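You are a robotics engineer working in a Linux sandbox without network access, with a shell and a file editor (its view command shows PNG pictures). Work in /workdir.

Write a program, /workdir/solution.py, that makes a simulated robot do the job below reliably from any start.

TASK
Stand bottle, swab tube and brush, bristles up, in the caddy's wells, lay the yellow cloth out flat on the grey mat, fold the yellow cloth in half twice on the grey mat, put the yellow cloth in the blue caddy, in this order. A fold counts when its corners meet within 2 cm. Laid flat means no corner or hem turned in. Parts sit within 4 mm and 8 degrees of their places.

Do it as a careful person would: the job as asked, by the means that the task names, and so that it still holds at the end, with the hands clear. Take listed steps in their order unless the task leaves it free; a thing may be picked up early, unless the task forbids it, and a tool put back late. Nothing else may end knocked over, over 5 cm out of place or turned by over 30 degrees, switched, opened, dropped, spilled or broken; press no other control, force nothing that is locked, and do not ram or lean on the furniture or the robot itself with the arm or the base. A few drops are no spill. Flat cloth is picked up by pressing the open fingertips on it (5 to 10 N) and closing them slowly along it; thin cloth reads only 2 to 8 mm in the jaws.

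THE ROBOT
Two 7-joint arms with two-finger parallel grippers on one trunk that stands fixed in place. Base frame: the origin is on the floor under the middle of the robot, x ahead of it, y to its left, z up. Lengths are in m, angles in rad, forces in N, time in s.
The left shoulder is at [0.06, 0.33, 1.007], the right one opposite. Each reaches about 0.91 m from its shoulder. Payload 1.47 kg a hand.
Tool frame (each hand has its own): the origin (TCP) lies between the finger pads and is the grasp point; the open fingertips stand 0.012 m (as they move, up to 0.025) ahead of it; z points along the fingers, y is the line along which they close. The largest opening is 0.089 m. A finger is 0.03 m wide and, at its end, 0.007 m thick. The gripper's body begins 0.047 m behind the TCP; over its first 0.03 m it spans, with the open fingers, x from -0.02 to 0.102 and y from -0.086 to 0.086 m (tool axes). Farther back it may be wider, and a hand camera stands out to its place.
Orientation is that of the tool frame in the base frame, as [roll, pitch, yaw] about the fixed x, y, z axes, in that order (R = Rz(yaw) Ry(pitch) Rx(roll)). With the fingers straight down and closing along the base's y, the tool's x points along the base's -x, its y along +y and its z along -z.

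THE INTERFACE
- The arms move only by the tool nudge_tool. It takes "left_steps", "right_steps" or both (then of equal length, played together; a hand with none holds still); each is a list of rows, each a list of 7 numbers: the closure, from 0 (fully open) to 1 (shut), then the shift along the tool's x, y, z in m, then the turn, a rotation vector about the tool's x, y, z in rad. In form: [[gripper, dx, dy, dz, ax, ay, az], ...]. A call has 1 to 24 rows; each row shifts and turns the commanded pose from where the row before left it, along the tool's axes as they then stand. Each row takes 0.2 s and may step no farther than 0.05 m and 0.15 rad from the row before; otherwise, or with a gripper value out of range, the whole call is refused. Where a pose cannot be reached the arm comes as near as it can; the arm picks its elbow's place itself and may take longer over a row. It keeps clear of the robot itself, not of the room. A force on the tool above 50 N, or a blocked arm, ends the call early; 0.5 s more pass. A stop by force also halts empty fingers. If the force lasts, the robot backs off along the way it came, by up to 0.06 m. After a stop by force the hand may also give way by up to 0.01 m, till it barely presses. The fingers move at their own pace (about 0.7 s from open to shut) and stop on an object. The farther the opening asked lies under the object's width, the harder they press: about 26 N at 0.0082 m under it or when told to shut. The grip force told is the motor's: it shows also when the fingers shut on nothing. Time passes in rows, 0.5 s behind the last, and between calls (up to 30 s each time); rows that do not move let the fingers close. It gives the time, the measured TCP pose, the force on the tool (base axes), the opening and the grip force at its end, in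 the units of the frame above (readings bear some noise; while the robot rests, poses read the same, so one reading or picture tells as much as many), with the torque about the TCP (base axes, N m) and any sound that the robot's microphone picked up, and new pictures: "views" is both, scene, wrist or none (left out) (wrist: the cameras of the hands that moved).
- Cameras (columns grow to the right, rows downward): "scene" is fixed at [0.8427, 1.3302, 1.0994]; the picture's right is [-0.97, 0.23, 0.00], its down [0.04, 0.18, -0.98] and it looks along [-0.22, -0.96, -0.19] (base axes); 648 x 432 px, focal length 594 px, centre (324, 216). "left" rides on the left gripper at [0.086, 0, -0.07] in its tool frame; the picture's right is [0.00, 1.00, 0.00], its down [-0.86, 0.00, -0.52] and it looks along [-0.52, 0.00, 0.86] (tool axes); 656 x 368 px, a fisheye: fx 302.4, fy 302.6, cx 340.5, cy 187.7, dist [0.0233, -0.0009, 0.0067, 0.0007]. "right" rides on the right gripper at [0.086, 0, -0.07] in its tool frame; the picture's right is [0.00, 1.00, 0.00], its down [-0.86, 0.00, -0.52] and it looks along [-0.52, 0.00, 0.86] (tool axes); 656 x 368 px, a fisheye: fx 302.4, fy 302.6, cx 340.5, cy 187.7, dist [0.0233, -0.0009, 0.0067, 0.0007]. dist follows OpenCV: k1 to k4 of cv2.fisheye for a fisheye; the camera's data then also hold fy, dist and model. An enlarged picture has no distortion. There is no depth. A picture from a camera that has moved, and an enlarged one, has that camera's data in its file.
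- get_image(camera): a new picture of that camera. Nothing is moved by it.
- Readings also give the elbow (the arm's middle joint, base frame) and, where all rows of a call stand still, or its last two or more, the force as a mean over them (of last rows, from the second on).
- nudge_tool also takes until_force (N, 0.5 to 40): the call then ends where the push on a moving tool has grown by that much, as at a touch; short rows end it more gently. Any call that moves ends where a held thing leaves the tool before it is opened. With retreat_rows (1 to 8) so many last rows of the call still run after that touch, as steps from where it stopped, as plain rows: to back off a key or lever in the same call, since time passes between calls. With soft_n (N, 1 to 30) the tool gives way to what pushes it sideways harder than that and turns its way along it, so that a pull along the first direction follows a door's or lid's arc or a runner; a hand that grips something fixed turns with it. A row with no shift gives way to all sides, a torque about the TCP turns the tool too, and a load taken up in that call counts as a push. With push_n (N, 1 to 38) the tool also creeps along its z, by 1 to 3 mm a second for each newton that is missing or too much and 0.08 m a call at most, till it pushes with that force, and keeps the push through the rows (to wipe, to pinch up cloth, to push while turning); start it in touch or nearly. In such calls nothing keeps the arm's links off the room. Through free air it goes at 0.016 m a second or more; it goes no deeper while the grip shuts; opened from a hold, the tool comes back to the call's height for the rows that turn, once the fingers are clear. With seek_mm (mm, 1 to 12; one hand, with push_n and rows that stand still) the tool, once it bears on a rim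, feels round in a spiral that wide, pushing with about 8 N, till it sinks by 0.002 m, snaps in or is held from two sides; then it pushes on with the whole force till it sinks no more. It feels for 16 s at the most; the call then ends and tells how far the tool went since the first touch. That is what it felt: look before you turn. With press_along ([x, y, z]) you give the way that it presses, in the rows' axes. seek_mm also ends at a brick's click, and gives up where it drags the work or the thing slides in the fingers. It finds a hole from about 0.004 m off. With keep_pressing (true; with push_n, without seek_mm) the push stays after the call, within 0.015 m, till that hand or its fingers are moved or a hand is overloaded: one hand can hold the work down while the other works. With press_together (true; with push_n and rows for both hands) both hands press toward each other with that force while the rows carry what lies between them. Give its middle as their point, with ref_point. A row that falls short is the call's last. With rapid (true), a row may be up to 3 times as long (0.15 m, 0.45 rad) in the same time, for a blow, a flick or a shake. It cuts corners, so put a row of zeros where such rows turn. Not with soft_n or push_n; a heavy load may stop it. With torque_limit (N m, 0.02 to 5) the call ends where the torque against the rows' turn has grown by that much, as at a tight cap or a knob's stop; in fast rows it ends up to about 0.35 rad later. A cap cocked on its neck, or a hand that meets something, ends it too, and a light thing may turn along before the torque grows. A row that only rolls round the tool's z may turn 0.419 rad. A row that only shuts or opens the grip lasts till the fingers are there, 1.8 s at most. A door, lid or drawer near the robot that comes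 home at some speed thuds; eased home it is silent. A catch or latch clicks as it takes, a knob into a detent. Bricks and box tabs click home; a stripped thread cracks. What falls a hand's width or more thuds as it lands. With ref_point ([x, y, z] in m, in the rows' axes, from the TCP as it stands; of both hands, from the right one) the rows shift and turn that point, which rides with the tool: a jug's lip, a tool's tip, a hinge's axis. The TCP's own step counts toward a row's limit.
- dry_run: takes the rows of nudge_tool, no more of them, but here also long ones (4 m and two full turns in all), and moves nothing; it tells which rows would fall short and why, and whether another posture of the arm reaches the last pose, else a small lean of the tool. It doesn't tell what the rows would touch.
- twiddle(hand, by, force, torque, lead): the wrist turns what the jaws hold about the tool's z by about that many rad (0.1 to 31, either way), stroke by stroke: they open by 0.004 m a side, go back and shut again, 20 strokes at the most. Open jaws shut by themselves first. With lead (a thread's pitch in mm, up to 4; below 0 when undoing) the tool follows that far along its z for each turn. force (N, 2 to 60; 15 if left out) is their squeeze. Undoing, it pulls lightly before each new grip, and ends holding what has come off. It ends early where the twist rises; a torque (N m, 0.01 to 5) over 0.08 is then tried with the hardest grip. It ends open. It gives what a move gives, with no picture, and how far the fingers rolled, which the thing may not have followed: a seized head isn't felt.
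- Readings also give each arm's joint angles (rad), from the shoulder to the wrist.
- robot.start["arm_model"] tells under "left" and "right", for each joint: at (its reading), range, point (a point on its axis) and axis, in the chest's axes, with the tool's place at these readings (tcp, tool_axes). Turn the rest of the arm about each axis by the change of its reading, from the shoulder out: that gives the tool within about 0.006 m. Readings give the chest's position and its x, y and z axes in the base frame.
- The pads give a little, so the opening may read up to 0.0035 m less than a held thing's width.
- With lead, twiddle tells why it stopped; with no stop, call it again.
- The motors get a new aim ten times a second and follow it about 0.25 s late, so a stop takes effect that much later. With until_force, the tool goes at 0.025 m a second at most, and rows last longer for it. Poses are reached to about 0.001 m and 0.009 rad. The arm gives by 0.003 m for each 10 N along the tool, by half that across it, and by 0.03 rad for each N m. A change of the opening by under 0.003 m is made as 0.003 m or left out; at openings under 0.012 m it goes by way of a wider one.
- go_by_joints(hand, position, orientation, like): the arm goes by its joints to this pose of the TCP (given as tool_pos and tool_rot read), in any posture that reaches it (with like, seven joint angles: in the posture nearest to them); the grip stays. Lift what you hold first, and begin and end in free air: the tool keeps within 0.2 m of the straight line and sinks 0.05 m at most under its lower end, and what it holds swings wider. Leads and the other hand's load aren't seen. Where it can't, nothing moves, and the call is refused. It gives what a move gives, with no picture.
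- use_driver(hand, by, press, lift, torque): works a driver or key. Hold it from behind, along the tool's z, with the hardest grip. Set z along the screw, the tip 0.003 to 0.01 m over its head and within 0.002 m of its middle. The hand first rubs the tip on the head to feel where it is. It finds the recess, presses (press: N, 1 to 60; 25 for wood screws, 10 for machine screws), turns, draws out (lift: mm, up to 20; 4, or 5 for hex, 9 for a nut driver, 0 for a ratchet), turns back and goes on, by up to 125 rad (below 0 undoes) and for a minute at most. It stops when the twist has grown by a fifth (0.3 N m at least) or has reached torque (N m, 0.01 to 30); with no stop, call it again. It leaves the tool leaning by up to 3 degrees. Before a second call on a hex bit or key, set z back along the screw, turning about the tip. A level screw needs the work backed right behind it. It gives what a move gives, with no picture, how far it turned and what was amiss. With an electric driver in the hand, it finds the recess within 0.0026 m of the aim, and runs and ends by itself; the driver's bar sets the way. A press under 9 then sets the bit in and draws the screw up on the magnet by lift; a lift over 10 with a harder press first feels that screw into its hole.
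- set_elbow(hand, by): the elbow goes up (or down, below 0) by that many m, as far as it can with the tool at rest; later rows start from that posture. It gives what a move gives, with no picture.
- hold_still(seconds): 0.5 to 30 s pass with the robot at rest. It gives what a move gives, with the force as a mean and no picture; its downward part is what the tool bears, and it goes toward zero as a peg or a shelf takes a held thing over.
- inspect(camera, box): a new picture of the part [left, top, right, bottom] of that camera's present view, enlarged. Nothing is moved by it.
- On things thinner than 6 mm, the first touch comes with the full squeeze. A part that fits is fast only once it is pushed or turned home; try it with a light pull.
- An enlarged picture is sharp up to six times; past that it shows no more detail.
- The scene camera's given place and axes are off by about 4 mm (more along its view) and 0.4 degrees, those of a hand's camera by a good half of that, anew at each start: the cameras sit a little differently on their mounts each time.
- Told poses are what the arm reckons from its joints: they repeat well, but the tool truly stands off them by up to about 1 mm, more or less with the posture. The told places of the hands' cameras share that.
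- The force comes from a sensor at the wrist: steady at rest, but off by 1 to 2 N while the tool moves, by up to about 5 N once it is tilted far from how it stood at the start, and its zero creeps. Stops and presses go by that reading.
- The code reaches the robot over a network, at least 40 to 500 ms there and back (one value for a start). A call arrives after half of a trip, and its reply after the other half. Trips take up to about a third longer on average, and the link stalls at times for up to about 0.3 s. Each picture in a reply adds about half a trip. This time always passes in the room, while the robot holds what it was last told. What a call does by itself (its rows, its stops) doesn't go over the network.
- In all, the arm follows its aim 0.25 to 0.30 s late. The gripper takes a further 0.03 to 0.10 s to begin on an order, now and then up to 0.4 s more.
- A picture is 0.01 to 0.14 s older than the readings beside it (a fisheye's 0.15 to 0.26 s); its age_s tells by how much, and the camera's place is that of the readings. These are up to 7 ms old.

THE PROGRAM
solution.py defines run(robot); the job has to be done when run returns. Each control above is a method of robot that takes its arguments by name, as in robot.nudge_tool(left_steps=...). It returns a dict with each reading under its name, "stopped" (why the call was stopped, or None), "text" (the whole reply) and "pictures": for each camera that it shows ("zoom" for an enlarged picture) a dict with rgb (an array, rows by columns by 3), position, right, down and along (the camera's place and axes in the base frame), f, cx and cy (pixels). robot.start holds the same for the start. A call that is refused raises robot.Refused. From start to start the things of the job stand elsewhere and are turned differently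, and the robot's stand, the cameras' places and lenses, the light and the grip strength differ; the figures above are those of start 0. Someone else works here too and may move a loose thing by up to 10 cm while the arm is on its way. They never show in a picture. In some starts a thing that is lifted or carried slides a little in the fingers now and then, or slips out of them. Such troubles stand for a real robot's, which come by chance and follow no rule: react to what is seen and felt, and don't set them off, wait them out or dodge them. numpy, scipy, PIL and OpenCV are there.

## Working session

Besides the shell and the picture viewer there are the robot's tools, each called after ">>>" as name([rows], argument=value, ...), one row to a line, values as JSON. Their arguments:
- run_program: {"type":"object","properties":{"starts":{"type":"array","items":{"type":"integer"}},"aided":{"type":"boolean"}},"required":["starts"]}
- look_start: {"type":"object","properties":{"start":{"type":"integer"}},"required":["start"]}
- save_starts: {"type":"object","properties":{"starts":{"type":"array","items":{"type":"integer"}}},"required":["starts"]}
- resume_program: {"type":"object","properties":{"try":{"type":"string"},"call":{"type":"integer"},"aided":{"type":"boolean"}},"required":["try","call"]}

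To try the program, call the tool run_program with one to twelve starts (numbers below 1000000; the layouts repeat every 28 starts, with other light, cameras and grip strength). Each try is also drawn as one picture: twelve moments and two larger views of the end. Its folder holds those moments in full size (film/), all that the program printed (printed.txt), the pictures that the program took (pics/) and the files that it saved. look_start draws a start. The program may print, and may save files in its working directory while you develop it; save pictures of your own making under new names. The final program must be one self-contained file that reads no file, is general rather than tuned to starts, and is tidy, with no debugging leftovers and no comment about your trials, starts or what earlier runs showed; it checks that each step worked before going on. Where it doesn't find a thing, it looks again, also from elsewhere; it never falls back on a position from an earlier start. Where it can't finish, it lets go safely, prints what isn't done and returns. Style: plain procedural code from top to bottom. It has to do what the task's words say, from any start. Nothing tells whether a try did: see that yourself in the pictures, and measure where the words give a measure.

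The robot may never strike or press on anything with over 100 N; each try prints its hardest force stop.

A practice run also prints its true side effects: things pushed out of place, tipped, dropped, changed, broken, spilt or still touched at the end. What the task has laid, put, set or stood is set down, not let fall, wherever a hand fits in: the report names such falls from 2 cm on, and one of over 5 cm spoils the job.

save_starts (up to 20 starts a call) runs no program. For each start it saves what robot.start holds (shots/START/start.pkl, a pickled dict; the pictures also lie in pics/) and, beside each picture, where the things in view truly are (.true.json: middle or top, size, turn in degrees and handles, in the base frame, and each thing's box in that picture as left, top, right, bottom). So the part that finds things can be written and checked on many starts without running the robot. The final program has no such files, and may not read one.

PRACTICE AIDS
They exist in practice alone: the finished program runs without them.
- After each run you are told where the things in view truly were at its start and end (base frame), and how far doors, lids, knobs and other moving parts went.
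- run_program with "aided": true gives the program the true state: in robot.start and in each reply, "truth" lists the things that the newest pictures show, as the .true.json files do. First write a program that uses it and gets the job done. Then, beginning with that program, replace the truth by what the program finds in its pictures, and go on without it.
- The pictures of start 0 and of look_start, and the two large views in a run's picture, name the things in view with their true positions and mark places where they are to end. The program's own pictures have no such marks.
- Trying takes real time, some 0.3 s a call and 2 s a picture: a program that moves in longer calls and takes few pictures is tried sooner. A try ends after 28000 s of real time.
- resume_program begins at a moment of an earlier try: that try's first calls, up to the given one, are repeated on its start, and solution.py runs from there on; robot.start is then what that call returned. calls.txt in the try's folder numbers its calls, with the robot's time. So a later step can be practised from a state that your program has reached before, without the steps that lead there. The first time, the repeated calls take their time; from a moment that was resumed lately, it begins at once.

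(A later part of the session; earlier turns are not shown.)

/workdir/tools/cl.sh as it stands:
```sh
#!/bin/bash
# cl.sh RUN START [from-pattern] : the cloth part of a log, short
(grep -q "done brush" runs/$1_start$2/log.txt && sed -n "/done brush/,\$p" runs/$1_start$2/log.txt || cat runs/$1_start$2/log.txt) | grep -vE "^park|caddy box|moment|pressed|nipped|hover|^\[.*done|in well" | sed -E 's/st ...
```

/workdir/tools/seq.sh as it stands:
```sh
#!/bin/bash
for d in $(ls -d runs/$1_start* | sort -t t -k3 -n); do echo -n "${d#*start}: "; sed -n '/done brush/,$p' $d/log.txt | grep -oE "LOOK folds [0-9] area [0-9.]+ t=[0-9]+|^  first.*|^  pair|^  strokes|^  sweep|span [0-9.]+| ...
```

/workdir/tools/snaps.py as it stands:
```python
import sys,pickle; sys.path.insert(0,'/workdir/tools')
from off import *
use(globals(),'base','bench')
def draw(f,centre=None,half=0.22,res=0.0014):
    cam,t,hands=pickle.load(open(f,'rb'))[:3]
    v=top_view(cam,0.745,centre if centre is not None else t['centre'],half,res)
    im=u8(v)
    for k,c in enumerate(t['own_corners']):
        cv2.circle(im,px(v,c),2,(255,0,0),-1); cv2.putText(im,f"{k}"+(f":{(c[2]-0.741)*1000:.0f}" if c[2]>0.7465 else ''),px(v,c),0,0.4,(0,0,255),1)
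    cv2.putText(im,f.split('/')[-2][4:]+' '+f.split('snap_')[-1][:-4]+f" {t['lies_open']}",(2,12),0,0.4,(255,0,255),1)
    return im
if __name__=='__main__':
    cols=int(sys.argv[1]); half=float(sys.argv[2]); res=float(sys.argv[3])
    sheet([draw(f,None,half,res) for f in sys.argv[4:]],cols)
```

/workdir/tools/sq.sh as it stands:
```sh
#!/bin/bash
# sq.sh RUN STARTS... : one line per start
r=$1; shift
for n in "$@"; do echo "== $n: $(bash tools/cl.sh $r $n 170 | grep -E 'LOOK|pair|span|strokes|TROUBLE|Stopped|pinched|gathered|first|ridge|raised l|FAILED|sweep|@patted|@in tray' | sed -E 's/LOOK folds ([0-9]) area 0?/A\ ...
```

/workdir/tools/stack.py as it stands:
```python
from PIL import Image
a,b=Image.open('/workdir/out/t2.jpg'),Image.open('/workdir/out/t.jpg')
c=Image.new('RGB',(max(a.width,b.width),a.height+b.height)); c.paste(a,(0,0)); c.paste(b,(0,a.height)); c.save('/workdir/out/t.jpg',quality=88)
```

>>> run_program(starts=[112,113,115,116,119,122,124,126,134,137,138,139], aided=true)

```text
start 112: the program ran to its end; ended at 382 s after 160 calls; force stops 0; side effects: none; picture: runs/089_start112/film.png
truly, at the start (base frame, m): flux cleaner bottle middle [0.562, 0.318, 0.79], turned -102.0 degrees; swab tube middle [0.628, 0.515, 0.784], turned -175.0 degrees; flux brush middle [0.564, 0.432, 0.747], turned 179.0 degrees; yellow cloth middle [0.785, 0.421, 0.758], its own corners [[0.817, 0.442, 0.745], [0.848, 0.362, 0.761], [0.834, 0.355, 0.769], [0.673, 0.517, 0.741]], 29% lying open; grey mat top [0.71, 0.08, 0.742], turned -90.0 degrees; blue caddy top [0.647, -0.24, 0.744], turned -90.0 degrees; blue caddy middle [0.675, -0.24, 0.76], turned -90.0 degrees
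truly, at the end (base frame, m): flux cleaner bottle middle [0.562, 0.318, 0.79], turned -102.0 degrees; swab tube middle [0.615, 0.523, 0.784], turned -155.0 degrees; flux brush middle [0.564, 0.432, 0.747], turned 179.0 degrees; yellow cloth middle [0.641, 0.155, 0.746], its own corners [[0.71, 0.229, 0.747], [0.709, 0.23, 0.749], [0.711, 0.221, 0.753], [0.707, 0.226, 0.743]], 26% lying open; grey mat top [0.71, 0.08, 0.742], turned -90.0 degrees; blue caddy top [0.647, -0.24, 0.744], turned -90.0 degrees

start 113: the program ran to its end; ended at 297 s after 123 calls; force stops 0; side effects: none; picture: runs/089_start113/film.png
truly, at the start (base frame, m): flux cleaner bottle middle [0.534, 0.335, 0.79], turned 116.0 degrees; swab tube middle [0.517, 0.615, 0.784], turned 92.0 degrees; flux brush middle [0.568, 0.497, 0.747], turned 179.0 degrees; yellow cloth middle [0.766, 0.458, 0.759], its own corners [[0.808, 0.498, 0.741], [0.788, 0.351, 0.741], [0.794, 0.365, 0.743], [0.644, 0.544, 0.741]], 33% lying open; grey mat top [0.71, 0.13, 0.742], turned -90.0 degrees; blue caddy top [0.647, -0.19, 0.744], turned -90.0 degrees
truly, at the end (base frame, m): flux cleaner bottle middle [0.534, 0.335, 0.79], turned 116.0 degrees; swab tube middle [0.517, 0.615, 0.784], turned 92.0 degrees; flux brush middle [0.568, 0.497, 0.747], turned 179.0 degrees; yellow cloth middle [0.701, 0.133, 0.744], its own corners [[0.853, -0.008, 0.743], [0.562, -0.016, 0.75], [0.606, 0.268, 0.743], [0.839, 0.287, 0.743]], 96% lying open; grey mat top [0.71, 0.13, 0.742], turned -90.0 degrees; blue caddy top [0.647, -0.19, 0.744], turned -90.0 degrees

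start 115: the program ran to its end; ended at 369 s after 170 calls; force stops 0; side effects: none; picture: runs/089_start115/film.png
truly, at the start (base frame, m): flux cleaner bottle middle [0.563, 0.304, 0.79], turned -87.0 degrees; swab tube middle [0.536, 0.381, 0.784], turned -85.0 degrees; flux brush middle [0.551, 0.483, 0.747], turned 177.0 degrees; yellow cloth middle [0.779, 0.399, 0.758], its own corners [[0.813, 0.425, 0.741], [0.849, 0.359, 0.76], [0.834, 0.333, 0.768], [0.655, 0.467, 0.741]], 29% lying open; grey mat top [0.71, 0.08, 0.742], turned -90.0 degrees; blue caddy top [0.647, -0.24, 0.744], turned -90.0 degrees; blue caddy middle [0.675, -0.24, 0.76], turned -90.0 degrees
truly, at the end (base frame, m): flux cleaner bottle middle [0.563, 0.304, 0.79], turned -87.0 degrees; swab tube middle [0.536, 0.381, 0.784], turned -85.0 degrees; flux brush middle [0.551, 0.483, 0.747], turned 177.0 degrees; yellow cloth middle [0.651, 0.161, 0.747], its own corners [[0.717, 0.225, 0.745], [0.726, 0.227, 0.76], [0.731, 0.219, 0.755], [0.716, 0.225, 0.743]], 27% lying open; grey mat top [0.71, 0.08, 0.742], turned -90.0 degrees; blue caddy top [0.647, -0.24, 0.744], turned -90.0 degrees

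start 116: the program ran to its end; ended at 445 s after 196 calls; force stops 0; side effects: none; picture: runs/089_start116/film.png
truly, at the start (base frame, m): flux cleaner bottle middle [0.729, 0.504, 0.79], turned -151.0 degrees; swab tube middle [0.619, 0.492, 0.784], turned -99.0 degrees; flux brush middle [0.56, 0.463, 0.747], turned -179.0 degrees; yellow cloth middle [0.768, 0.396, 0.759], its own corners [[0.775, 0.434, 0.741], [0.858, 0.356, 0.741], [0.829, 0.346, 0.753], [0.631, 0.418, 0.741]], 32% lying open; grey mat top [0.71, 0.08, 0.742], turned -90.0 degrees; blue caddy top [0.647, -0.24, 0.744], turned -90.0 degrees
truly, at the end (base frame, m): flux cleaner bottle middle [0.729, 0.504, 0.79], turned -151.0 degrees; flux brush middle [0.548, 0.465, 0.748], turned 174.0 degrees; yellow cloth middle [0.642, 0.153, 0.746], its own corners [[0.713, 0.223, 0.75], [0.714, 0.224, 0.752], [0.717, 0.214, 0.752], [0.709, 0.223, 0.748]], 26% lying open; grey mat top [0.71, 0.08, 0.742], turned -90.0 degrees; blue caddy top [0.647, -0.24, 0.744], turned -90.0 degrees; blue caddy middle [0.675, -0.24, 0.76], turned -90.0 degrees

start 119: the program ran to its end; ended at 188 s after 78 calls; force stops 0; side effects: none; picture: runs/089_start119/film.png
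truly, at the start (base frame, m): flux cleaner bottle middle [0.537, 0.303, 0.79], turned -100.0 degrees; swab tube middle [0.56, 0.393, 0.784], turned -103.0 degrees; flux brush middle [0.549, 0.502, 0.747], turned 166.0 degrees; yellow cloth middle [0.773, 0.41, 0.759], its own corners [[0.795, 0.468, 0.741], [0.843, 0.36, 0.741], [0.84, 0.365, 0.768], [0.649, 0.47, 0.741]], 27% lying open; grey mat top [0.71, 0.08, 0.742], turned -90.0 degrees; blue caddy top [0.647, -0.24, 0.744], turned -90.0 degrees; blue caddy middle [0.675, -0.24, 0.76], turned -90.0 degrees
truly, at the end (base frame, m): flux cleaner bottle middle [0.537, 0.303, 0.79], turned -100.0 degrees; swab tube middle [0.56, 0.393, 0.784], turned -103.0 degrees; flux brush middle [0.549, 0.502, 0.747], turned 166.0 degrees; yellow cloth middle [0.638, 0.139, 0.753], its own corners [[0.659, 0.05, 0.743], [0.606, 0.063, 0.75], [0.614, 0.144, 0.743], [0.698, 0.096, 0.765]], 36% lying open; grey mat top [0.71, 0.08, 0.742], turned -90.0 degrees; blue caddy top [0.647, -0.24, 0.744], turned -90.0 degrees

start 122: the program ran to its end; ended at 395 s after 184 calls; force stops 0; side effects: none; picture: runs/089_start122/film.png
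truly, at the start (base frame, m): flux cleaner bottle middle [0.585, 0.326, 0.79], turned -139.0 degrees; swab tube middle [0.52, 0.325, 0.784], turned -142.0 degrees; flux brush middle [0.531, 0.466, 0.747], turned -180.0 degrees; yellow cloth middle [0.758, 0.416, 0.758], its own corners [[0.783, 0.445, 0.743], [0.829, 0.37, 0.741], [0.82, 0.353, 0.776], [0.625, 0.468, 0.741]], 31% lying open; grey mat top [0.71, 0.08, 0.742], turned -90.0 degrees; blue caddy top [0.647, -0.24, 0.744], turned -90.0 degrees
truly, at the end (base frame, m): flux cleaner bottle middle [0.585, 0.326, 0.79], turned -139.0 degrees; swab tube middle [0.52, 0.325, 0.784], turned -142.0 degrees; flux brush middle [0.531, 0.466, 0.747], turned -180.0 degrees; yellow cloth middle [0.643, 0.151, 0.746], its own corners [[0.712, 0.226, 0.748], [0.709, 0.228, 0.749], [0.716, 0.203, 0.754], [0.71, 0.223, 0.746]], 26% lying open; grey mat top [0.71, 0.08, 0.742], turned -90.0 degrees; blue caddy top [0.647, -0.24, 0.744], turned -90.0 degrees

start 124: the program ran to its end; ended at 307 s after 148 calls; force stops 0; side effects: none; picture: runs/089_start124/film.png
truly, at the start (base frame, m): flux cleaner bottle middle [0.53, 0.317, 0.79], turned 17.0 degrees; swab tube middle [0.594, 0.556, 0.784], turned 33.0 degrees; flux brush middle [0.556, 0.453, 0.747], turned 169.0 degrees; yellow cloth middle [0.773, 0.393, 0.757], its own corners [[0.794, 0.423, 0.741], [0.851, 0.365, 0.741], [0.825, 0.318, 0.752], [0.646, 0.465, 0.741]], 31% lying open; grey mat top [0.71, 0.08, 0.742], turned -90.0 degrees; blue caddy top [0.647, -0.24, 0.744], turned -90.0 degrees
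truly, at the end (base frame, m): flux cleaner bottle middle [0.53, 0.317, 0.79], turned 17.0 degrees; swab tube middle [0.581, 0.596, 0.753], turned 18.0 degrees; flux brush middle [0.556, 0.453, 0.747], turned 169.0 degrees; yellow cloth middle [0.642, 0.154, 0.746], its own corners [[0.713, 0.224, 0.748], [0.704, 0.227, 0.754], [0.704, 0.225, 0.758], [0.704, 0.211, 0.746]], 27% lying open; grey mat top [0.71, 0.08, 0.742], turned -90.0 degrees; blue caddy top [0.647, -0.24, 0.744], turned -90.0 degrees

start 126: the program ran to its end; ended at 363 s after 167 calls; force stops 0; side effects: none; picture: runs/089_start126/film.png
truly, at the start (base frame, m): flux cleaner bottle middle [0.519, 0.319, 0.79], turned 158.0 degrees; swab tube middle [0.658, 0.567, 0.784], turned -93.0 degrees; flux brush middle [0.543, 0.458, 0.747], turned -168.0 degrees; yellow cloth middle [0.798, 0.386, 0.759], its own corners [[0.826, 0.408, 0.741], [0.85, 0.289, 0.741], [0.862, 0.322, 0.741], [0.657, 0.437, 0.741]], 33% lying open; grey mat top [0.71, 0.08, 0.742], turned -90.0 degrees; blue caddy top [0.647, -0.24, 0.744], turned -90.0 degrees; blue caddy middle [0.675, -0.24, 0.76], turned -90.0 degrees
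truly, at the end (base frame, m): flux cleaner bottle middle [0.519, 0.319, 0.79], turned 158.0 degrees; swab tube middle [0.658, 0.567, 0.784], turned -93.0 degrees; flux brush middle [0.543, 0.458, 0.747], turned -168.0 degrees; yellow cloth middle [0.643, 0.078, 0.746], its own corners [[0.716, 0.22, 0.753], [0.695, -0.056, 0.759], [0.696, -0.049, 0.743], [0.712, 0.218, 0.749]], 47% lying open; grey mat top [0.71, 0.08, 0.742], turned -90.0 degrees; blue caddy top [0.647, -0.24, 0.744], turned -90.0 degrees

start 134: the program ran to its end; ended at 374 s after 151 calls; force stops 0; side effects: none; picture: runs/089_start134/film.png
truly, at the start (base frame, m): flux cleaner bottle middle [0.509, 0.312, 0.79], turned 45.0 degrees; swab tube middle [0.691, 0.524, 0.784], turned 52.0 degrees; flux brush middle [0.538, 0.463, 0.747], turned 176.0 degrees; yellow cloth middle [0.779, 0.403, 0.757], its own corners [[0.805, 0.424, 0.741], [0.87, 0.33, 0.741], [0.835, 0.332, 0.75], [0.646, 0.465, 0.741]], 33% lying open; grey mat top [0.71, 0.08, 0.742], turned -90.0 degrees; blue caddy top [0.647, -0.24, 0.744], turned -90.0 degrees
truly, at the end (base frame, m): flux cleaner bottle middle [0.509, 0.312, 0.79], turned 45.0 degrees; swab tube middle [0.691, 0.524, 0.784], turned 52.0 degrees; flux brush middle [0.538, 0.463, 0.747], turned 176.0 degrees; yellow cloth middle [0.645, 0.162, 0.746], its own corners [[0.712, 0.222, 0.744], [0.721, 0.242, 0.744], [0.722, 0.236, 0.747], [0.71, 0.218, 0.743]], 28% lying open; grey mat top [0.71, 0.08, 0.742], turned -90.0 degrees; blue caddy top [0.647, -0.24, 0.744], turned -90.0 degrees

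start 137: the program ran to its end; ended at 290 s after 124 calls; force stops 0; side effects: none; picture: runs/089_start137/film.png
truly, at the start (base frame, m): flux cleaner bottle middle [0.532, 0.28, 0.791], turned 68.0 degrees; swab tube middle [0.58, 0.344, 0.784], turned 62.0 degrees; flux brush middle [0.567, 0.467, 0.747], turned 174.0 degrees; yellow cloth middle [0.749, 0.443, 0.756], its own corners [[0.778, 0.458, 0.743], [0.824, 0.393, 0.749], [0.794, 0.364, 0.777], [0.623, 0.519, 0.741]], 33% lying open; grey mat top [0.71, 0.08, 0.742], turned -90.0 degrees; blue caddy top [0.647, -0.24, 0.744], turned -90.0 degrees
truly, at the end (base frame, m): flux cleaner bottle middle [0.532, 0.28, 0.791], turned 68.0 degrees; swab tube middle [0.58, 0.344, 0.784], turned 62.0 degrees; flux brush middle [0.553, 0.469, 0.748], turned -5.0 degrees; yellow cloth middle [0.696, 0.073, 0.744], its own corners [[0.843, -0.075, 0.743], [0.557, -0.064, 0.743], [0.557, 0.216, 0.743], [0.837, 0.205, 0.743]], 97% lying open; grey mat top [0.71, 0.08, 0.742], turned -90.0 degrees; blue caddy top [0.647, -0.24, 0.744], turned -90.0 degrees

start 138: the program ran to its end; ended at 440 s after 186 calls; force stops 0; side effects: none; picture: runs/089_start138/film.png
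truly, at the start (base frame, m): flux cleaner bottle middle [0.568, 0.313, 0.79], turned 82.0 degrees; swab tube middle [0.747, 0.508, 0.784], turned -48.0 degrees; flux brush middle [0.543, 0.429, 0.747], turned -174.0 degrees; yellow cloth middle [0.723, 0.397, 0.756], its own corners [[0.773, 0.429, 0.741], [0.76, 0.319, 0.748], [0.754, 0.293, 0.741], [0.608, 0.445, 0.741]], 36% lying open; grey mat top [0.71, 0.08, 0.742], turned -90.0 degrees; blue caddy top [0.647, -0.24, 0.744], turned -90.0 degrees
truly, at the end (base frame, m): flux cleaner bottle middle [0.568, 0.313, 0.79], turned 82.0 degrees; swab tube middle [0.747, 0.508, 0.784], turned -48.0 degrees; flux brush middle [0.54, 0.428, 0.747], turned -163.0 degrees; yellow cloth middle [0.643, 0.148, 0.747], its own corners [[0.714, 0.222, 0.755], [0.703, 0.179, 0.774], [0.705, 0.153, 0.761], [0.708, 0.208, 0.751]], 27% lying open; grey mat top [0.71, 0.08, 0.742], turned -90.0 degrees; blue caddy top [0.647, -0.24, 0.744], turned -90.0 degrees; blue caddy middle [0.675, -0.24, 0.76], turned -90.0 degrees

start 139: the program ran to its end; ended at 374 s after 159 calls; force stops 1, the hardest at 50 N; side effects: none; picture: runs/089_start139/film.png
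truly, at the start (base frame, m): flux cleaner bottle middle [0.534, 0.367, 0.79], turned -95.0 degrees; swab tube middle [0.728, 0.575, 0.784], turned 118.0 degrees; flux brush middle [0.532, 0.481, 0.747], turned -180.0 degrees; yellow cloth middle [0.762, 0.438, 0.76], its own corners [[0.78, 0.469, 0.741], [0.833, 0.387, 0.741], [0.82, 0.386, 0.777], [0.636, 0.482, 0.741]], 26% lying open; grey mat top [0.71, 0.13, 0.742], turned -90.0 degrees; blue caddy top [0.647, -0.19, 0.744], turned -90.0 degrees; blue caddy middle [0.675, -0.19, 0.76], turned -90.0 degrees
truly, at the end (base frame, m): flux cleaner bottle middle [0.534, 0.367, 0.79], turned -95.0 degrees; swab tube middle [0.728, 0.575, 0.784], turned 118.0 degrees; flux brush middle [0.532, 0.481, 0.747], turned -180.0 degrees; yellow cloth middle [0.642, 0.195, 0.746], its own corners [[0.71, 0.269, 0.748], [0.711, 0.269, 0.75], [0.712, 0.259, 0.754], [0.71, 0.266, 0.746]], 26% lying open; grey mat top [0.71, 0.13, 0.742], turned -90.0 degrees; blue caddy top [0.647, -0.19, 0.744], turned -90.0 degrees
```

```bash
cd /workdir; bash tools/sq.sh 089 112 113 115 116 119 122 124 126 134 137 138 139; for n in 112 113 115 116 119 122 124 126 134 137 138 139; do echo == $n; bash tools/cl.sh 089 $n 190 | sed -n '/LOOK folds 1/,$p' | grep -E "@(folded|ironed|raised|end)|folded\?|ruffle|joints|FAILED" | sed -E 's/\{.*\}//' | tr '\n' ' ' | cut -c1-900; echo; done
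```

```text
== 112: A0.286|first 2.3 1 c3:1|l.033w.002|r.033w.002|span 0.259|A0.946|S|A0.966|A0.974|S|A0.981|F1|A1.496|F2 .005 .003|A2.249|A2.250|TROUBLE dev: would stow|
== 113: A0.329|first 5.1 1 c3:4|l.033w.003|r.033w.001|span 0.255|LOST|A0.442|first 2.0 1 c2:41|l.033w.002|Gr|r.033w.001|span 0.254|A0.918|S|A0.948|TROUBLE dev limit|
== 115: A0.293|first 3.1 1 c3:3|l.033w.002|Gr|r.033w.001|span 0.254|A0.998|S|A01.000|A01.019|S|A01.014|F1|A1.508|F2 .003 .003|A2.261|A2.280|TROUBLE dev limit|
== 116: A0.299|first 3.2 1 c3:4|l.033w.001|Gr|r.033w.001|span 0.256|A0.939|S|A0.952|A0.981|S|A0.982|A0.988|S|A0.988|F1|A1.497|F2 .004 .004|A2.254|TROUBLE dev limit|
== 119: A0.260|first 2.7 1 c3:3|l.033w.002|r.033w.001|LOST|A0.320|first 3.1 1 c2:100|l.033w.002|Gr|LOST|A0.363|TROUBLE dev limit|
== 122: A0.311|first 3.5 1 c3:8|l.033w.002|r.033w.002|span 0.258|A0.965|S|A0.975|A0.974|S|A0.984|F1|A1.496|F2 .010 .003|A2.252|A2.253|A2.255|TROUBLE dev: would stow|
== 124: A0.305|first 3.8 1 c3:3|l.033w.002|Gr|r.033w.002|span 0.255|A0.981|S|A0.994|F1|A1.501|F2 .005 .002|A2.253|A2.257|TROUBLE dev: would stow|
== 126: A0.306|first 3.5 1 c3:3|l.033w.002|Gr|r.033w.001|span 0.255|A0.919|S|A0.945|A0.962|S|A0.982|A0.983|F1|A1.497|F2 .003 .004|A1.453|TROUBLE dev limit|
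== 134: A0.318|first 3.4 1 c3:8|l.033w.001|r.033w.001|span 0.259|A0.957|S|A0.983|F1|A1.498|F2 .004 .003|A2.232|A2.231|A2.267|TROUBLE dev limit|
== 137: A0.340|first 1.9 1 c3:3|l.033w.002|r.033w.002|span 0.256|A0.906|S|first 0.4 1 c2:3|l.033w.002|Gr|Gr|Gr|r.033w.002|span 0.256|A0.961|TROUBLE dev limit|
== 138: A0.346|first 2.3 1 c3:21|l.033w.004|Gr|Gr|r.033w.002|span 0.236|A0.942|S|A0.954|A0.969|S|A0.971|A0.972|F1|A1.494|F2 .006 .003|TROUBLE dev limit|
== 139: A0.257|first 1.9 1 c3:4|l.033w.002|r.033w.002|span 0.248|A0.956|S|A0.965|A0.979|S|A0.984|F1|A1.497|F2 .006 .003|A2.251|A2.251|TROUBLE dev: would stow|
== 112
 folded? 1 [.001 0.002 ] 0.973  ruffle 0.016  ruffle 0.016  @ironed [[714,236,2],[714,-62,9],[711,-63,3],[708,230,2]]   @raised [[709,230,11],[702,-41,24],[694,-36,10],[707,226,8]]   joints [0.021, 0.682, 0.67, 2.115, -2.286, 0.904, 2.517]  @folded [[710,229,9],[708,228,12],[703,211,21],[707,225,4]]   folded? 2 [0.002 0. ] 0.982  ruffle 0.088  @ironed [[710,229,5],[709,229,7],[704,217,10],[708,226,3]]   @ironed [[710,229,7],[709,229,9],[707,217,12],[707,226,3]]   @ironed [[710,230,3],[709,230,4],[711,221,4],[707,226,2]]   folded? 2 [ .003 -.000] 0.981  ruffle 0.023  folded? 2 [ .003 -.000] 0.981  ruffle 0.023  @end [[710,229,7],[709,230,9],[711,221,13],[707,226,3]]  

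== 113

== 115
 folded? 1 [.003 .007] 0.971  ruffle 0.021  ruffle 0.021  @ironed [[706,226,3],[712,-68,3],[705,-70,4],[709,223,3]]   @raised [[709,222,6],[708,-28,25],[705,-27,9],[711,221,5]]   joints [-1.459, -1.276, 1.977, 2.248, -0.267, -0.504, 1.658]  @folded [[711,222,5],[707,198,21],[705,188,25],[711,222,3]]   folded? 2 [.006 0.007 ] 0.958  ruffle 0.139  @ironed [[713,220,4],[710,221,8],[711,197,17],[712,220,3]]   @ironed [[713,220,5],[707,209,24],[711,198,16],[712,220,3]]   @ironed [[717,224,3],[724,224,4],[725,211,5],[716,224,2]]   folded? 2 [0.016 .012] 0.934  ruffle 0.041  folded? 2 [0.016 .012] 0.934  @end [[717,225,5],[726,227,20],[731,219,15],[716,225,3]]  

== 116
 folded? 1 [0.001 .000] 0.984  ruffle 0.020  ruffle 0.020  @ironed [[712,230,3],[707,-64,5],[712,-66,3],[710,230,2]]   @raised [[712,224,12],[694,-49,17],[692,-49,8],[708,224,10]]   joints [-1.436, -1.311, 1.93, 2.224, -0.407, -0.48, 1.827]  @folded [[712,222,11],[711,221,18],[710,209,22],[709,223,9]]   folded? 2 [.004 .000] 0.984  ruffle 0.062  @ironed [[713,223,4],[714,224,5],[715,210,7],[710,224,3]]   @ironed [[712,223,10],[714,224,12],[715,212,12],[709,223,8]]   @ironed [[712,223,3],[714,225,4],[718,213,4],[710,224,2]]   @end [[713,223,10],[714,224,12],[717,214,12],[709,223,8]]  

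== 119

== 122
 folded? 1 [0.002 0.001] 0.976  ruffle 0.021  ruffle 0.021  @ironed [[711,228,2],[713,-66,7],[710,-68,6],[709,224,2]]   @raised [[711,226,12],[701,-44,17],[698,-43,14],[709,222,9]]   joints [0.075, 0.651, 0.62, 2.126, -2.269, 0.876, 2.543]  @folded [[711,226,11],[707,226,12],[710,157,22],[709,222,9]]   folded? 2 [.009 .000] 0.946  ruffle 0.126  @ironed [[711,226,12],[707,227,12],[705,194,20],[709,222,9]]   @ironed [[711,226,11],[707,227,11],[713,196,21],[709,223,8]]   @ironed [[711,226,2],[708,228,3],[715,200,13],[710,223,2]]   folded? 2 [.003 .004] 0.956  ruffle 0.101  ruffle 0.101  @ironed [[712,227,5],[709,228,7],[716,199,14],[710,223,3]]   @ironed [[712,226,8],[709,228,9],[716,202,12],[710,223,6]]   @ironed [[712,226,3],[709,228,3],[717,203,17],[710,223,2]]   folded? 2 [.005 0.005 ] 0.949  ruffle 0.026  folded? 2 [.005 0.005 ] 0.949  ruffle 0.026  @end [[712,226,8],[709,228,9],[716,2

== 124
 folded? 1 [.004 0.006 ] 0.954  ruffle 0.017  ruffle 0.017  @ironed [[710,226,2],[714,-67,9],[711,-69,8],[699,213,3]]   @raised [[713,224,9],[699,-44,26],[701,-39,10],[703,211,9]]   joints [-1.435, -1.253, 1.997, 2.272, -0.213, -0.478, 1.613]  @folded [[713,223,12],[702,225,20],[698,211,26],[702,211,10]]   folded? 2 [.004 .001] 0.971  ruffle 0.081  @ironed [[714,223,3],[703,228,5],[701,220,7],[704,211,4]]   @ironed [[713,224,10],[704,227,15],[701,222,19],[704,211,7]]   @ironed [[713,224,2],[703,227,3],[704,227,3],[704,210,3]]   folded? 2 [.008 .001] 0.963  ruffle 0.018  folded? 2 [.008 .001] 0.963  ruffle 0.018  @end [[713,224,8],[704,227,14],[704,225,18],[704,211,6]]  

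== 126
 folded? 1 [0.004 0.002] 0.961  ruffle 0.019  ruffle 0.019  @ironed [[714,224,3],[705,-60,14],[709,-69,7],[709,221,2]]   @raised [[716,220,13],[681,-43,23],[680,-36,4],[712,218,9]]   joints [0.229, 0.59, 0.454, 2.124, -2.234, 0.796, 2.606]  folded? 1 [ .003 -.016] 0.934  @end [[716,220,13],[695,-56,19],[696,-49,3],[712,218,9]]  

== 134
 folded? 1 [.000 0.004 ] 0.979  ruffle 0.026  ruffle 0.026  @ironed [[707,227,3],[714,-67,7],[709,-72,3],[706,222,2]]   @raised [[710,224,8],[696,-44,13],[699,-38,3],[708,220,6]]   joints [-1.431, -1.342, 1.911, 2.246, -0.401, -0.538, 1.831]  @folded [[710,223,8],[703,114,36],[704,124,11],[708,220,6]]   folded? 2 [ 0.01 -0.014] 0.961  ruffle 0.095  @ironed [[710,221,9],[703,166,9],[702,169,7],[708,218,6]]   @ironed [[710,221,8],[701,169,25],[704,171,17],[708,218,6]]   @ironed [[710,222,3],[729,215,3],[725,186,14],[708,218,2]]   folded? 2 [ .017 -0.015 ] 0.92  ruffle 0.215  ruffle 0.215  @ironed [[711,222,3],[722,241,4],[721,213,8],[709,218,2]]   @ironed [[712,222,4],[722,242,4],[722,226,9],[710,219,3]]   @ironed [[711,222,3],[722,241,3],[722,237,7],[709,218,2]]   folded? 2 [.012 0.007 ] 0.943  ruffle 0.025  folded? 2 [.012 0.007 ] 0.943  @end [[712,222,4],[721,242,4],[722,236,7],[710,218

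== 137

== 138
 folded? 1 [.002 .001] 0.968  ruffle 0.033  ruffle 0.033  @ironed [[712,227,2],[713,-66,10],[710,-65,7],[706,211,3]]   @raised [[714,224,15],[696,-34,18],[696,-35,6],[708,209,11]]   joints [0.176, 0.614, 0.494, 2.112, -2.269, 0.805, 2.595]  @folded [[714,222,15],[703,179,34],[705,153,21],[708,208,11]]   @end [[714,222,15],[703,179,34],[705,153,21],[708,208,11]]  

== 139
 folded? 1 [.000 .005] 0.974  ruffle 0.014  ruffle 0.014  @ironed [[710,272,2],[714,-23,10],[709,-29,7],[709,267,2]]   @raised [[709,268,15],[701,-4,21],[697,4,5],[709,264,11]]   joints [0.337, 0.656, 0.412, 2.004, -2.154, 0.801, 2.553]  @folded [[710,268,10],[711,267,12],[705,253,23],[710,265,7]]   folded? 2 [0.002 0.001] 0.983  ruffle 0.075  @ironed [[711,269,5],[712,268,6],[709,256,16],[710,265,3]]   @ironed [[710,269,9],[711,269,10],[709,257,15],[710,266,6]]   @ironed [[710,270,3],[711,268,4],[712,260,4],[710,266,2]]   folded? 2 [.002 .001] 0.984  ruffle 0.019  folded? 2 [.002 .001] 0.984  ruffle 0.019  @end [[710,269,8],[711,269,10],[712,259,14],[710,266,6]]  
```

```bash
cd /workdir; R=runs/089_start; L() { ls ${R}$1/snap_*o.pkl | tail -$2 | head -1; }; python3 tools/snaps.py 6 0.1 0.00073 $(L 122 3) $(L 122 2) $(L 122 1) $(L 115 2) $(L 115 1) $(L 124 1) $(L 134 3) $(L 134 2) $(L 134 1) $(L 112 1) $(L 139 1) $(L 116 1); cp out/t.jpg out/t2.jpg; python3 tools/snaps.py 6 0.21 0.00153 $(L 113 2) $(L 113 1) $(L 137 3) $(L 137 2) $(L 137 1) $(L 126 1); python3 tools/stack.py; for n in 113 119; do grep -B3 -A1 "DRAW FAILED" ${R}$n/log.txt | sed -E 's/gf=[^|]*//g; s/array//g' | cut -c1-420; done; grep -B2 -A6 -E "stop=[a-z]" ${R}139/log.txt | cut -c1-200 | head -20; bash tools/cl.sh 089 137 | sed -n '/@laid/,$p' | head -12
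```

```text
    moment [-0.11, -0.06, -0.03] tipz 0.7472
   pinched right 0.033 0.0019
   span 0.255 pull -0.05
[111.0] DRAW FAILED stop=stopped in row 18 (right hand): the held thing left the tool; the comm | l p=[0.8019 0.2534 0.9845] w=0.0022 | r p=[ 0.7977 -0.0065  0.9819] w=0.0000 
    [([0.056, 0.777, 0.089, 0.981, -0.077, 1.056, 0.92], ([0.578 , 0.252 , 0.7846])), ([0.426, 0.871, -0.023, 0.941, 0.012, 0.764, 1.196], ([0.578 , 0.    , 0.7846]))] ['time: 111.0', "left joints allow a turn about the tool's z of: [4.189, -2.269]", "right joints allow a turn about the tool's z of: [2.094, -4.538]", 'stopped in row 18 (right hand): the held thing left the tool; the commanded pose is now the measured
[71.0] nipped stop= | r p=[0.6292 0.091  0.7684] w=0.0016 
    moment [-0.03, 0.01, -0.01] tipz 0.7438
   pinched right 0.033 0.0016
[77.4] DRAW FAILED stop=stopped in row 22 (right hand): the held thing left the tool; the comm | l p=[0.6659 0.1776 1.1167] w=0.0024 | r p=[ 0.663  -0.0398  1.1178] w=0.0000 
    [([0.117, 0.515, 0.225, 0.951, -0.12, 1.567, 1.084], ([0.6671, 0.1775, 1.1173])), ([0.433, 0.532, 0.026, 0.967, -0.014, 1.372, 1.237], ([ 0.6641, -0.0397,  1.117 ]))] ['time: 77.4', "left joints allow a turn about the tool's z of: [4.363, -2.094]", "right joints allow a turn about the tool's z of: [1.92, -4.538]", 'stopped in row 22 (right hand): the held thing left the tool; the commanded pose is now the measure
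--
    kite [0.7842 0.2889] 0.048 0.85 10.1 c3:120
    kite [0.6864 0.319 ] 0.057 -0.65 8.2 c2:77
   gathered right [0.6082 0.0999] w 0.0011 c0:7
[166.3] DRAW FAILED stop=stopped in row 18 (right hand): the held thing left the tool; the comm | l p=[0.5883 0.2039 1.0523] w=0.0027 | r p=[ 0.6164 -0.0099  1.0535] w=0.0000 
    [([0.098, 0.229, 0.161, 1.515, -0.04, 1.403, 0.225], ([0.5571, 0.1788, 1.1066])), ([0.288, 0.627, 0.424, 0.976, -0.253, 1.522, 0.478], ([ 0.6182, -0.0284,  1.1082]))] ['time: 166.3', "left joints allow a turn about the tool's z of: [3.316, -2.793]", "right joints allow a turn about the tool's z of: [2.793, -3.665]", 'stopped in row 18 (right hand): the held thing left the tool; the commanded pose is now the measu
   gaps [0.009 0.004 0.007 0.029]
  strokes [array([ -2., -11.]), array([ 8., -4.]), array([ 6., -2.]), array([-6., 30.])]
[117.3] slid stop=stopped in row 6 (left hand): the force on the tool passed its limit a | l p=[0.547  0.2772 0.7663] w=0.0024 gf=0.1 F=[-0.5, -0.4, -0.2] | r p=[ 0.5593 -0.007   0.7685] w=0.0028 gf=0
  @slid open 0.99 top 0.751 [[835,295,3],[846,1,9],[555,-17,3],[570,258,3]] 
park left [-0.168, -0.323, -0.246, 2.459, 0.274, 0.517, -0.63]
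  @06o open 0.99 top 0.751 [[835,295,3],[846,1,9],[553,-15,3],[570,258,3]] 
LOOK folds 0 area 0.965 t=125
   flat? [0.2986 0.2929 0.2959 0.261 ] dent 0.0247 skew 0.0239 margin 0.0099 [0.8, 0.7, 1.5, 4.5]
   gaps [0.005 0.008 0.005 0.022]
 @laid [[819,-60,3],[632,-126,4],[562,162,3],[830,206,25]] 
 @05o [[820,-60,3],[632,-126,4],[562,162,3],[845,218,3]] 
LOOK folds 0 area 0.906 t=100
 flat? [.292 0.234 0.287 .297] dent .016 skew .020 margin -.024 [0.9, 2.3, 4.6, 0.4]
 gaps [0.007 0.045 0.013 0.001]
 strokes [([-56., 36.]), ([12., 4.]), ([ 3., 15.]), ([-1., 49.])]
 tips [(([ .634, -0.122 ]), 0.9, c1:5), (([ .863, -.074]), 2.3, c0:46), (([.857, 0.212 ]), 4.6, c3:14), (([.564, .162]), 0.4, c2:3)]
 first [.564 .162] 0.4 1 c2:3
 @teased [[821,-57,3],[617,-119,3],[550,170,3],[834,221,3]] 
 wanted [.548 0.173 ]
 @06p [[821,-57,3],[617,-119,3],[550,170,3],[834,221,3]] 
 pinched left 0.033 0.002
```

View /workdir/out/t.jpg

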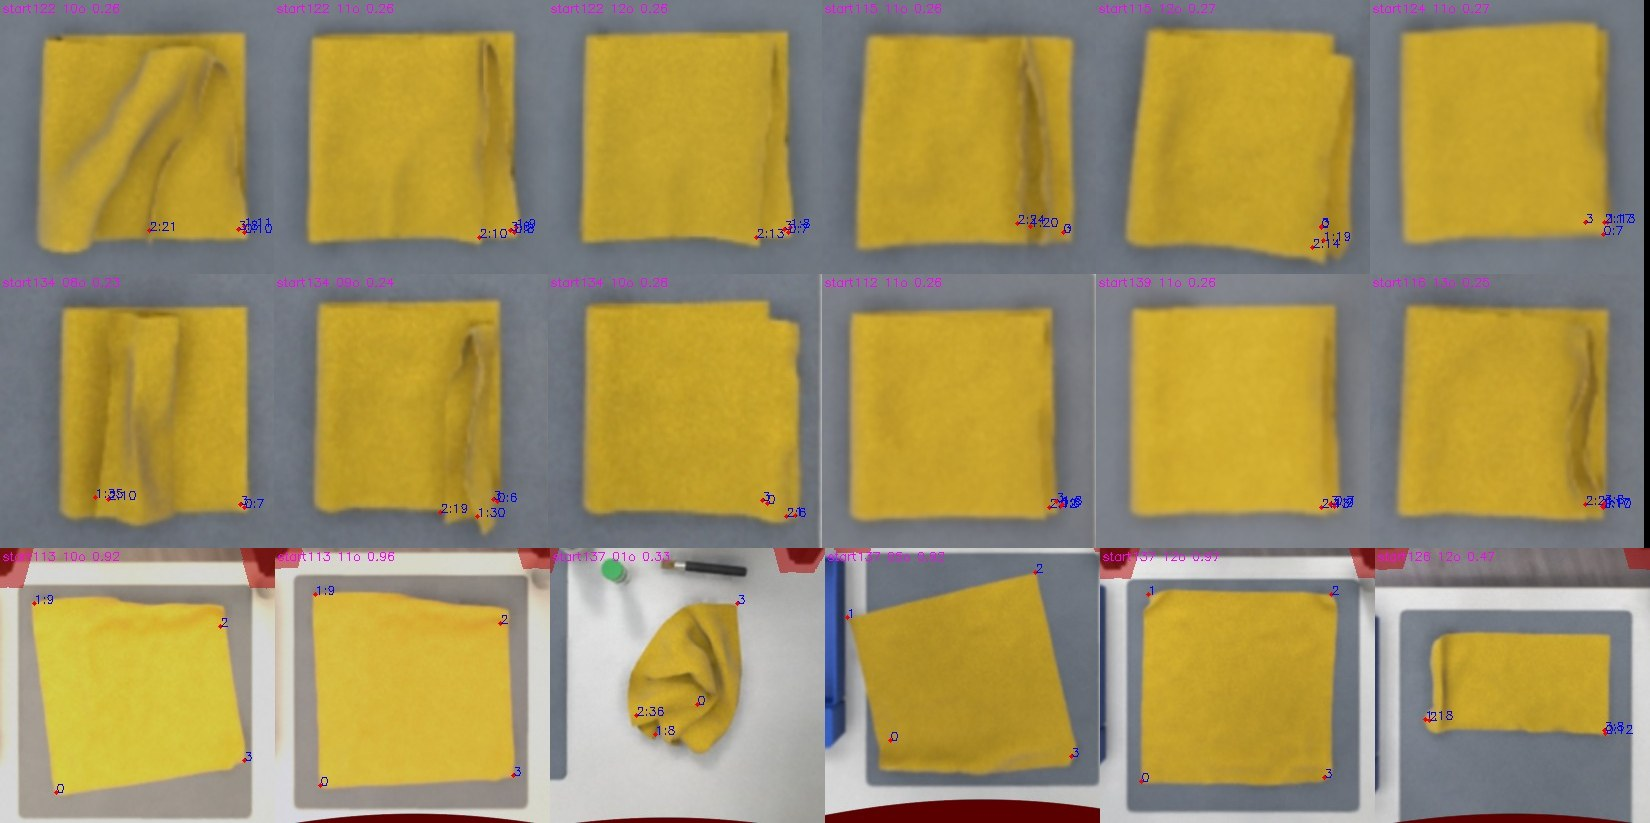

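```bash
cd /workdir; for d in runs/0[5-8]*; do [ -f $d/log.txt ] && grep -E "^LOOK|^  first|pinched left" $d/log.txt | sed -E 's/LOOK folds ([0-9]) area ([0-9.]{4})[0-9]* t=([0-9]+)/A\1:\2/; s/ *first \[[^]]*\] /F/; s/ *pinched left 0.[0-9]* /w/' | tr '\n' ' ' | grep -oE "A[12]:[0-9.]+ F.*" | cut -c1-200 | sed "s|^|${d#runs/} |"; done; grep -E "@" runs/089_start139/log.txt | sed -n '5,9p' | cut -c1-120; grep -n -B1 -A1 "flat?" runs/089_start139/log.txt | head -3 | cut -c1-150
```

```text
  @04p open 0.52 top 0.79 [[724,132,3],[700,43,3],[561,173,3],[748,337,15]] 
  @laid open 0.93 top 0.78 [[835,294,3],[846,1,9],[580,3,17],[591,255,20]] 
  @05o open 0.98 top 0.754 [[835,294,3],[846,1,9],[556,-8,3],[571,257,3]] 
  @slid open 0.99 top 0.751 [[835,295,3],[846,1,9],[555,-17,3],[570,258,3]] 
  @06o open 0.99 top 0.751 [[835,295,3],[846,1,9],[553,-15,3],[570,258,3]] 
36-LOOK folds 0 area 0.956 t=102
37:   flat? [0.2567 0.2882 0.2959 0.2888] dent 0.0282 skew 0.0208 margin 0.0102 [2.4, 0.8, 1.5, 5.0]
38-   gaps [0.009 0.004 0.007 0.029]
```

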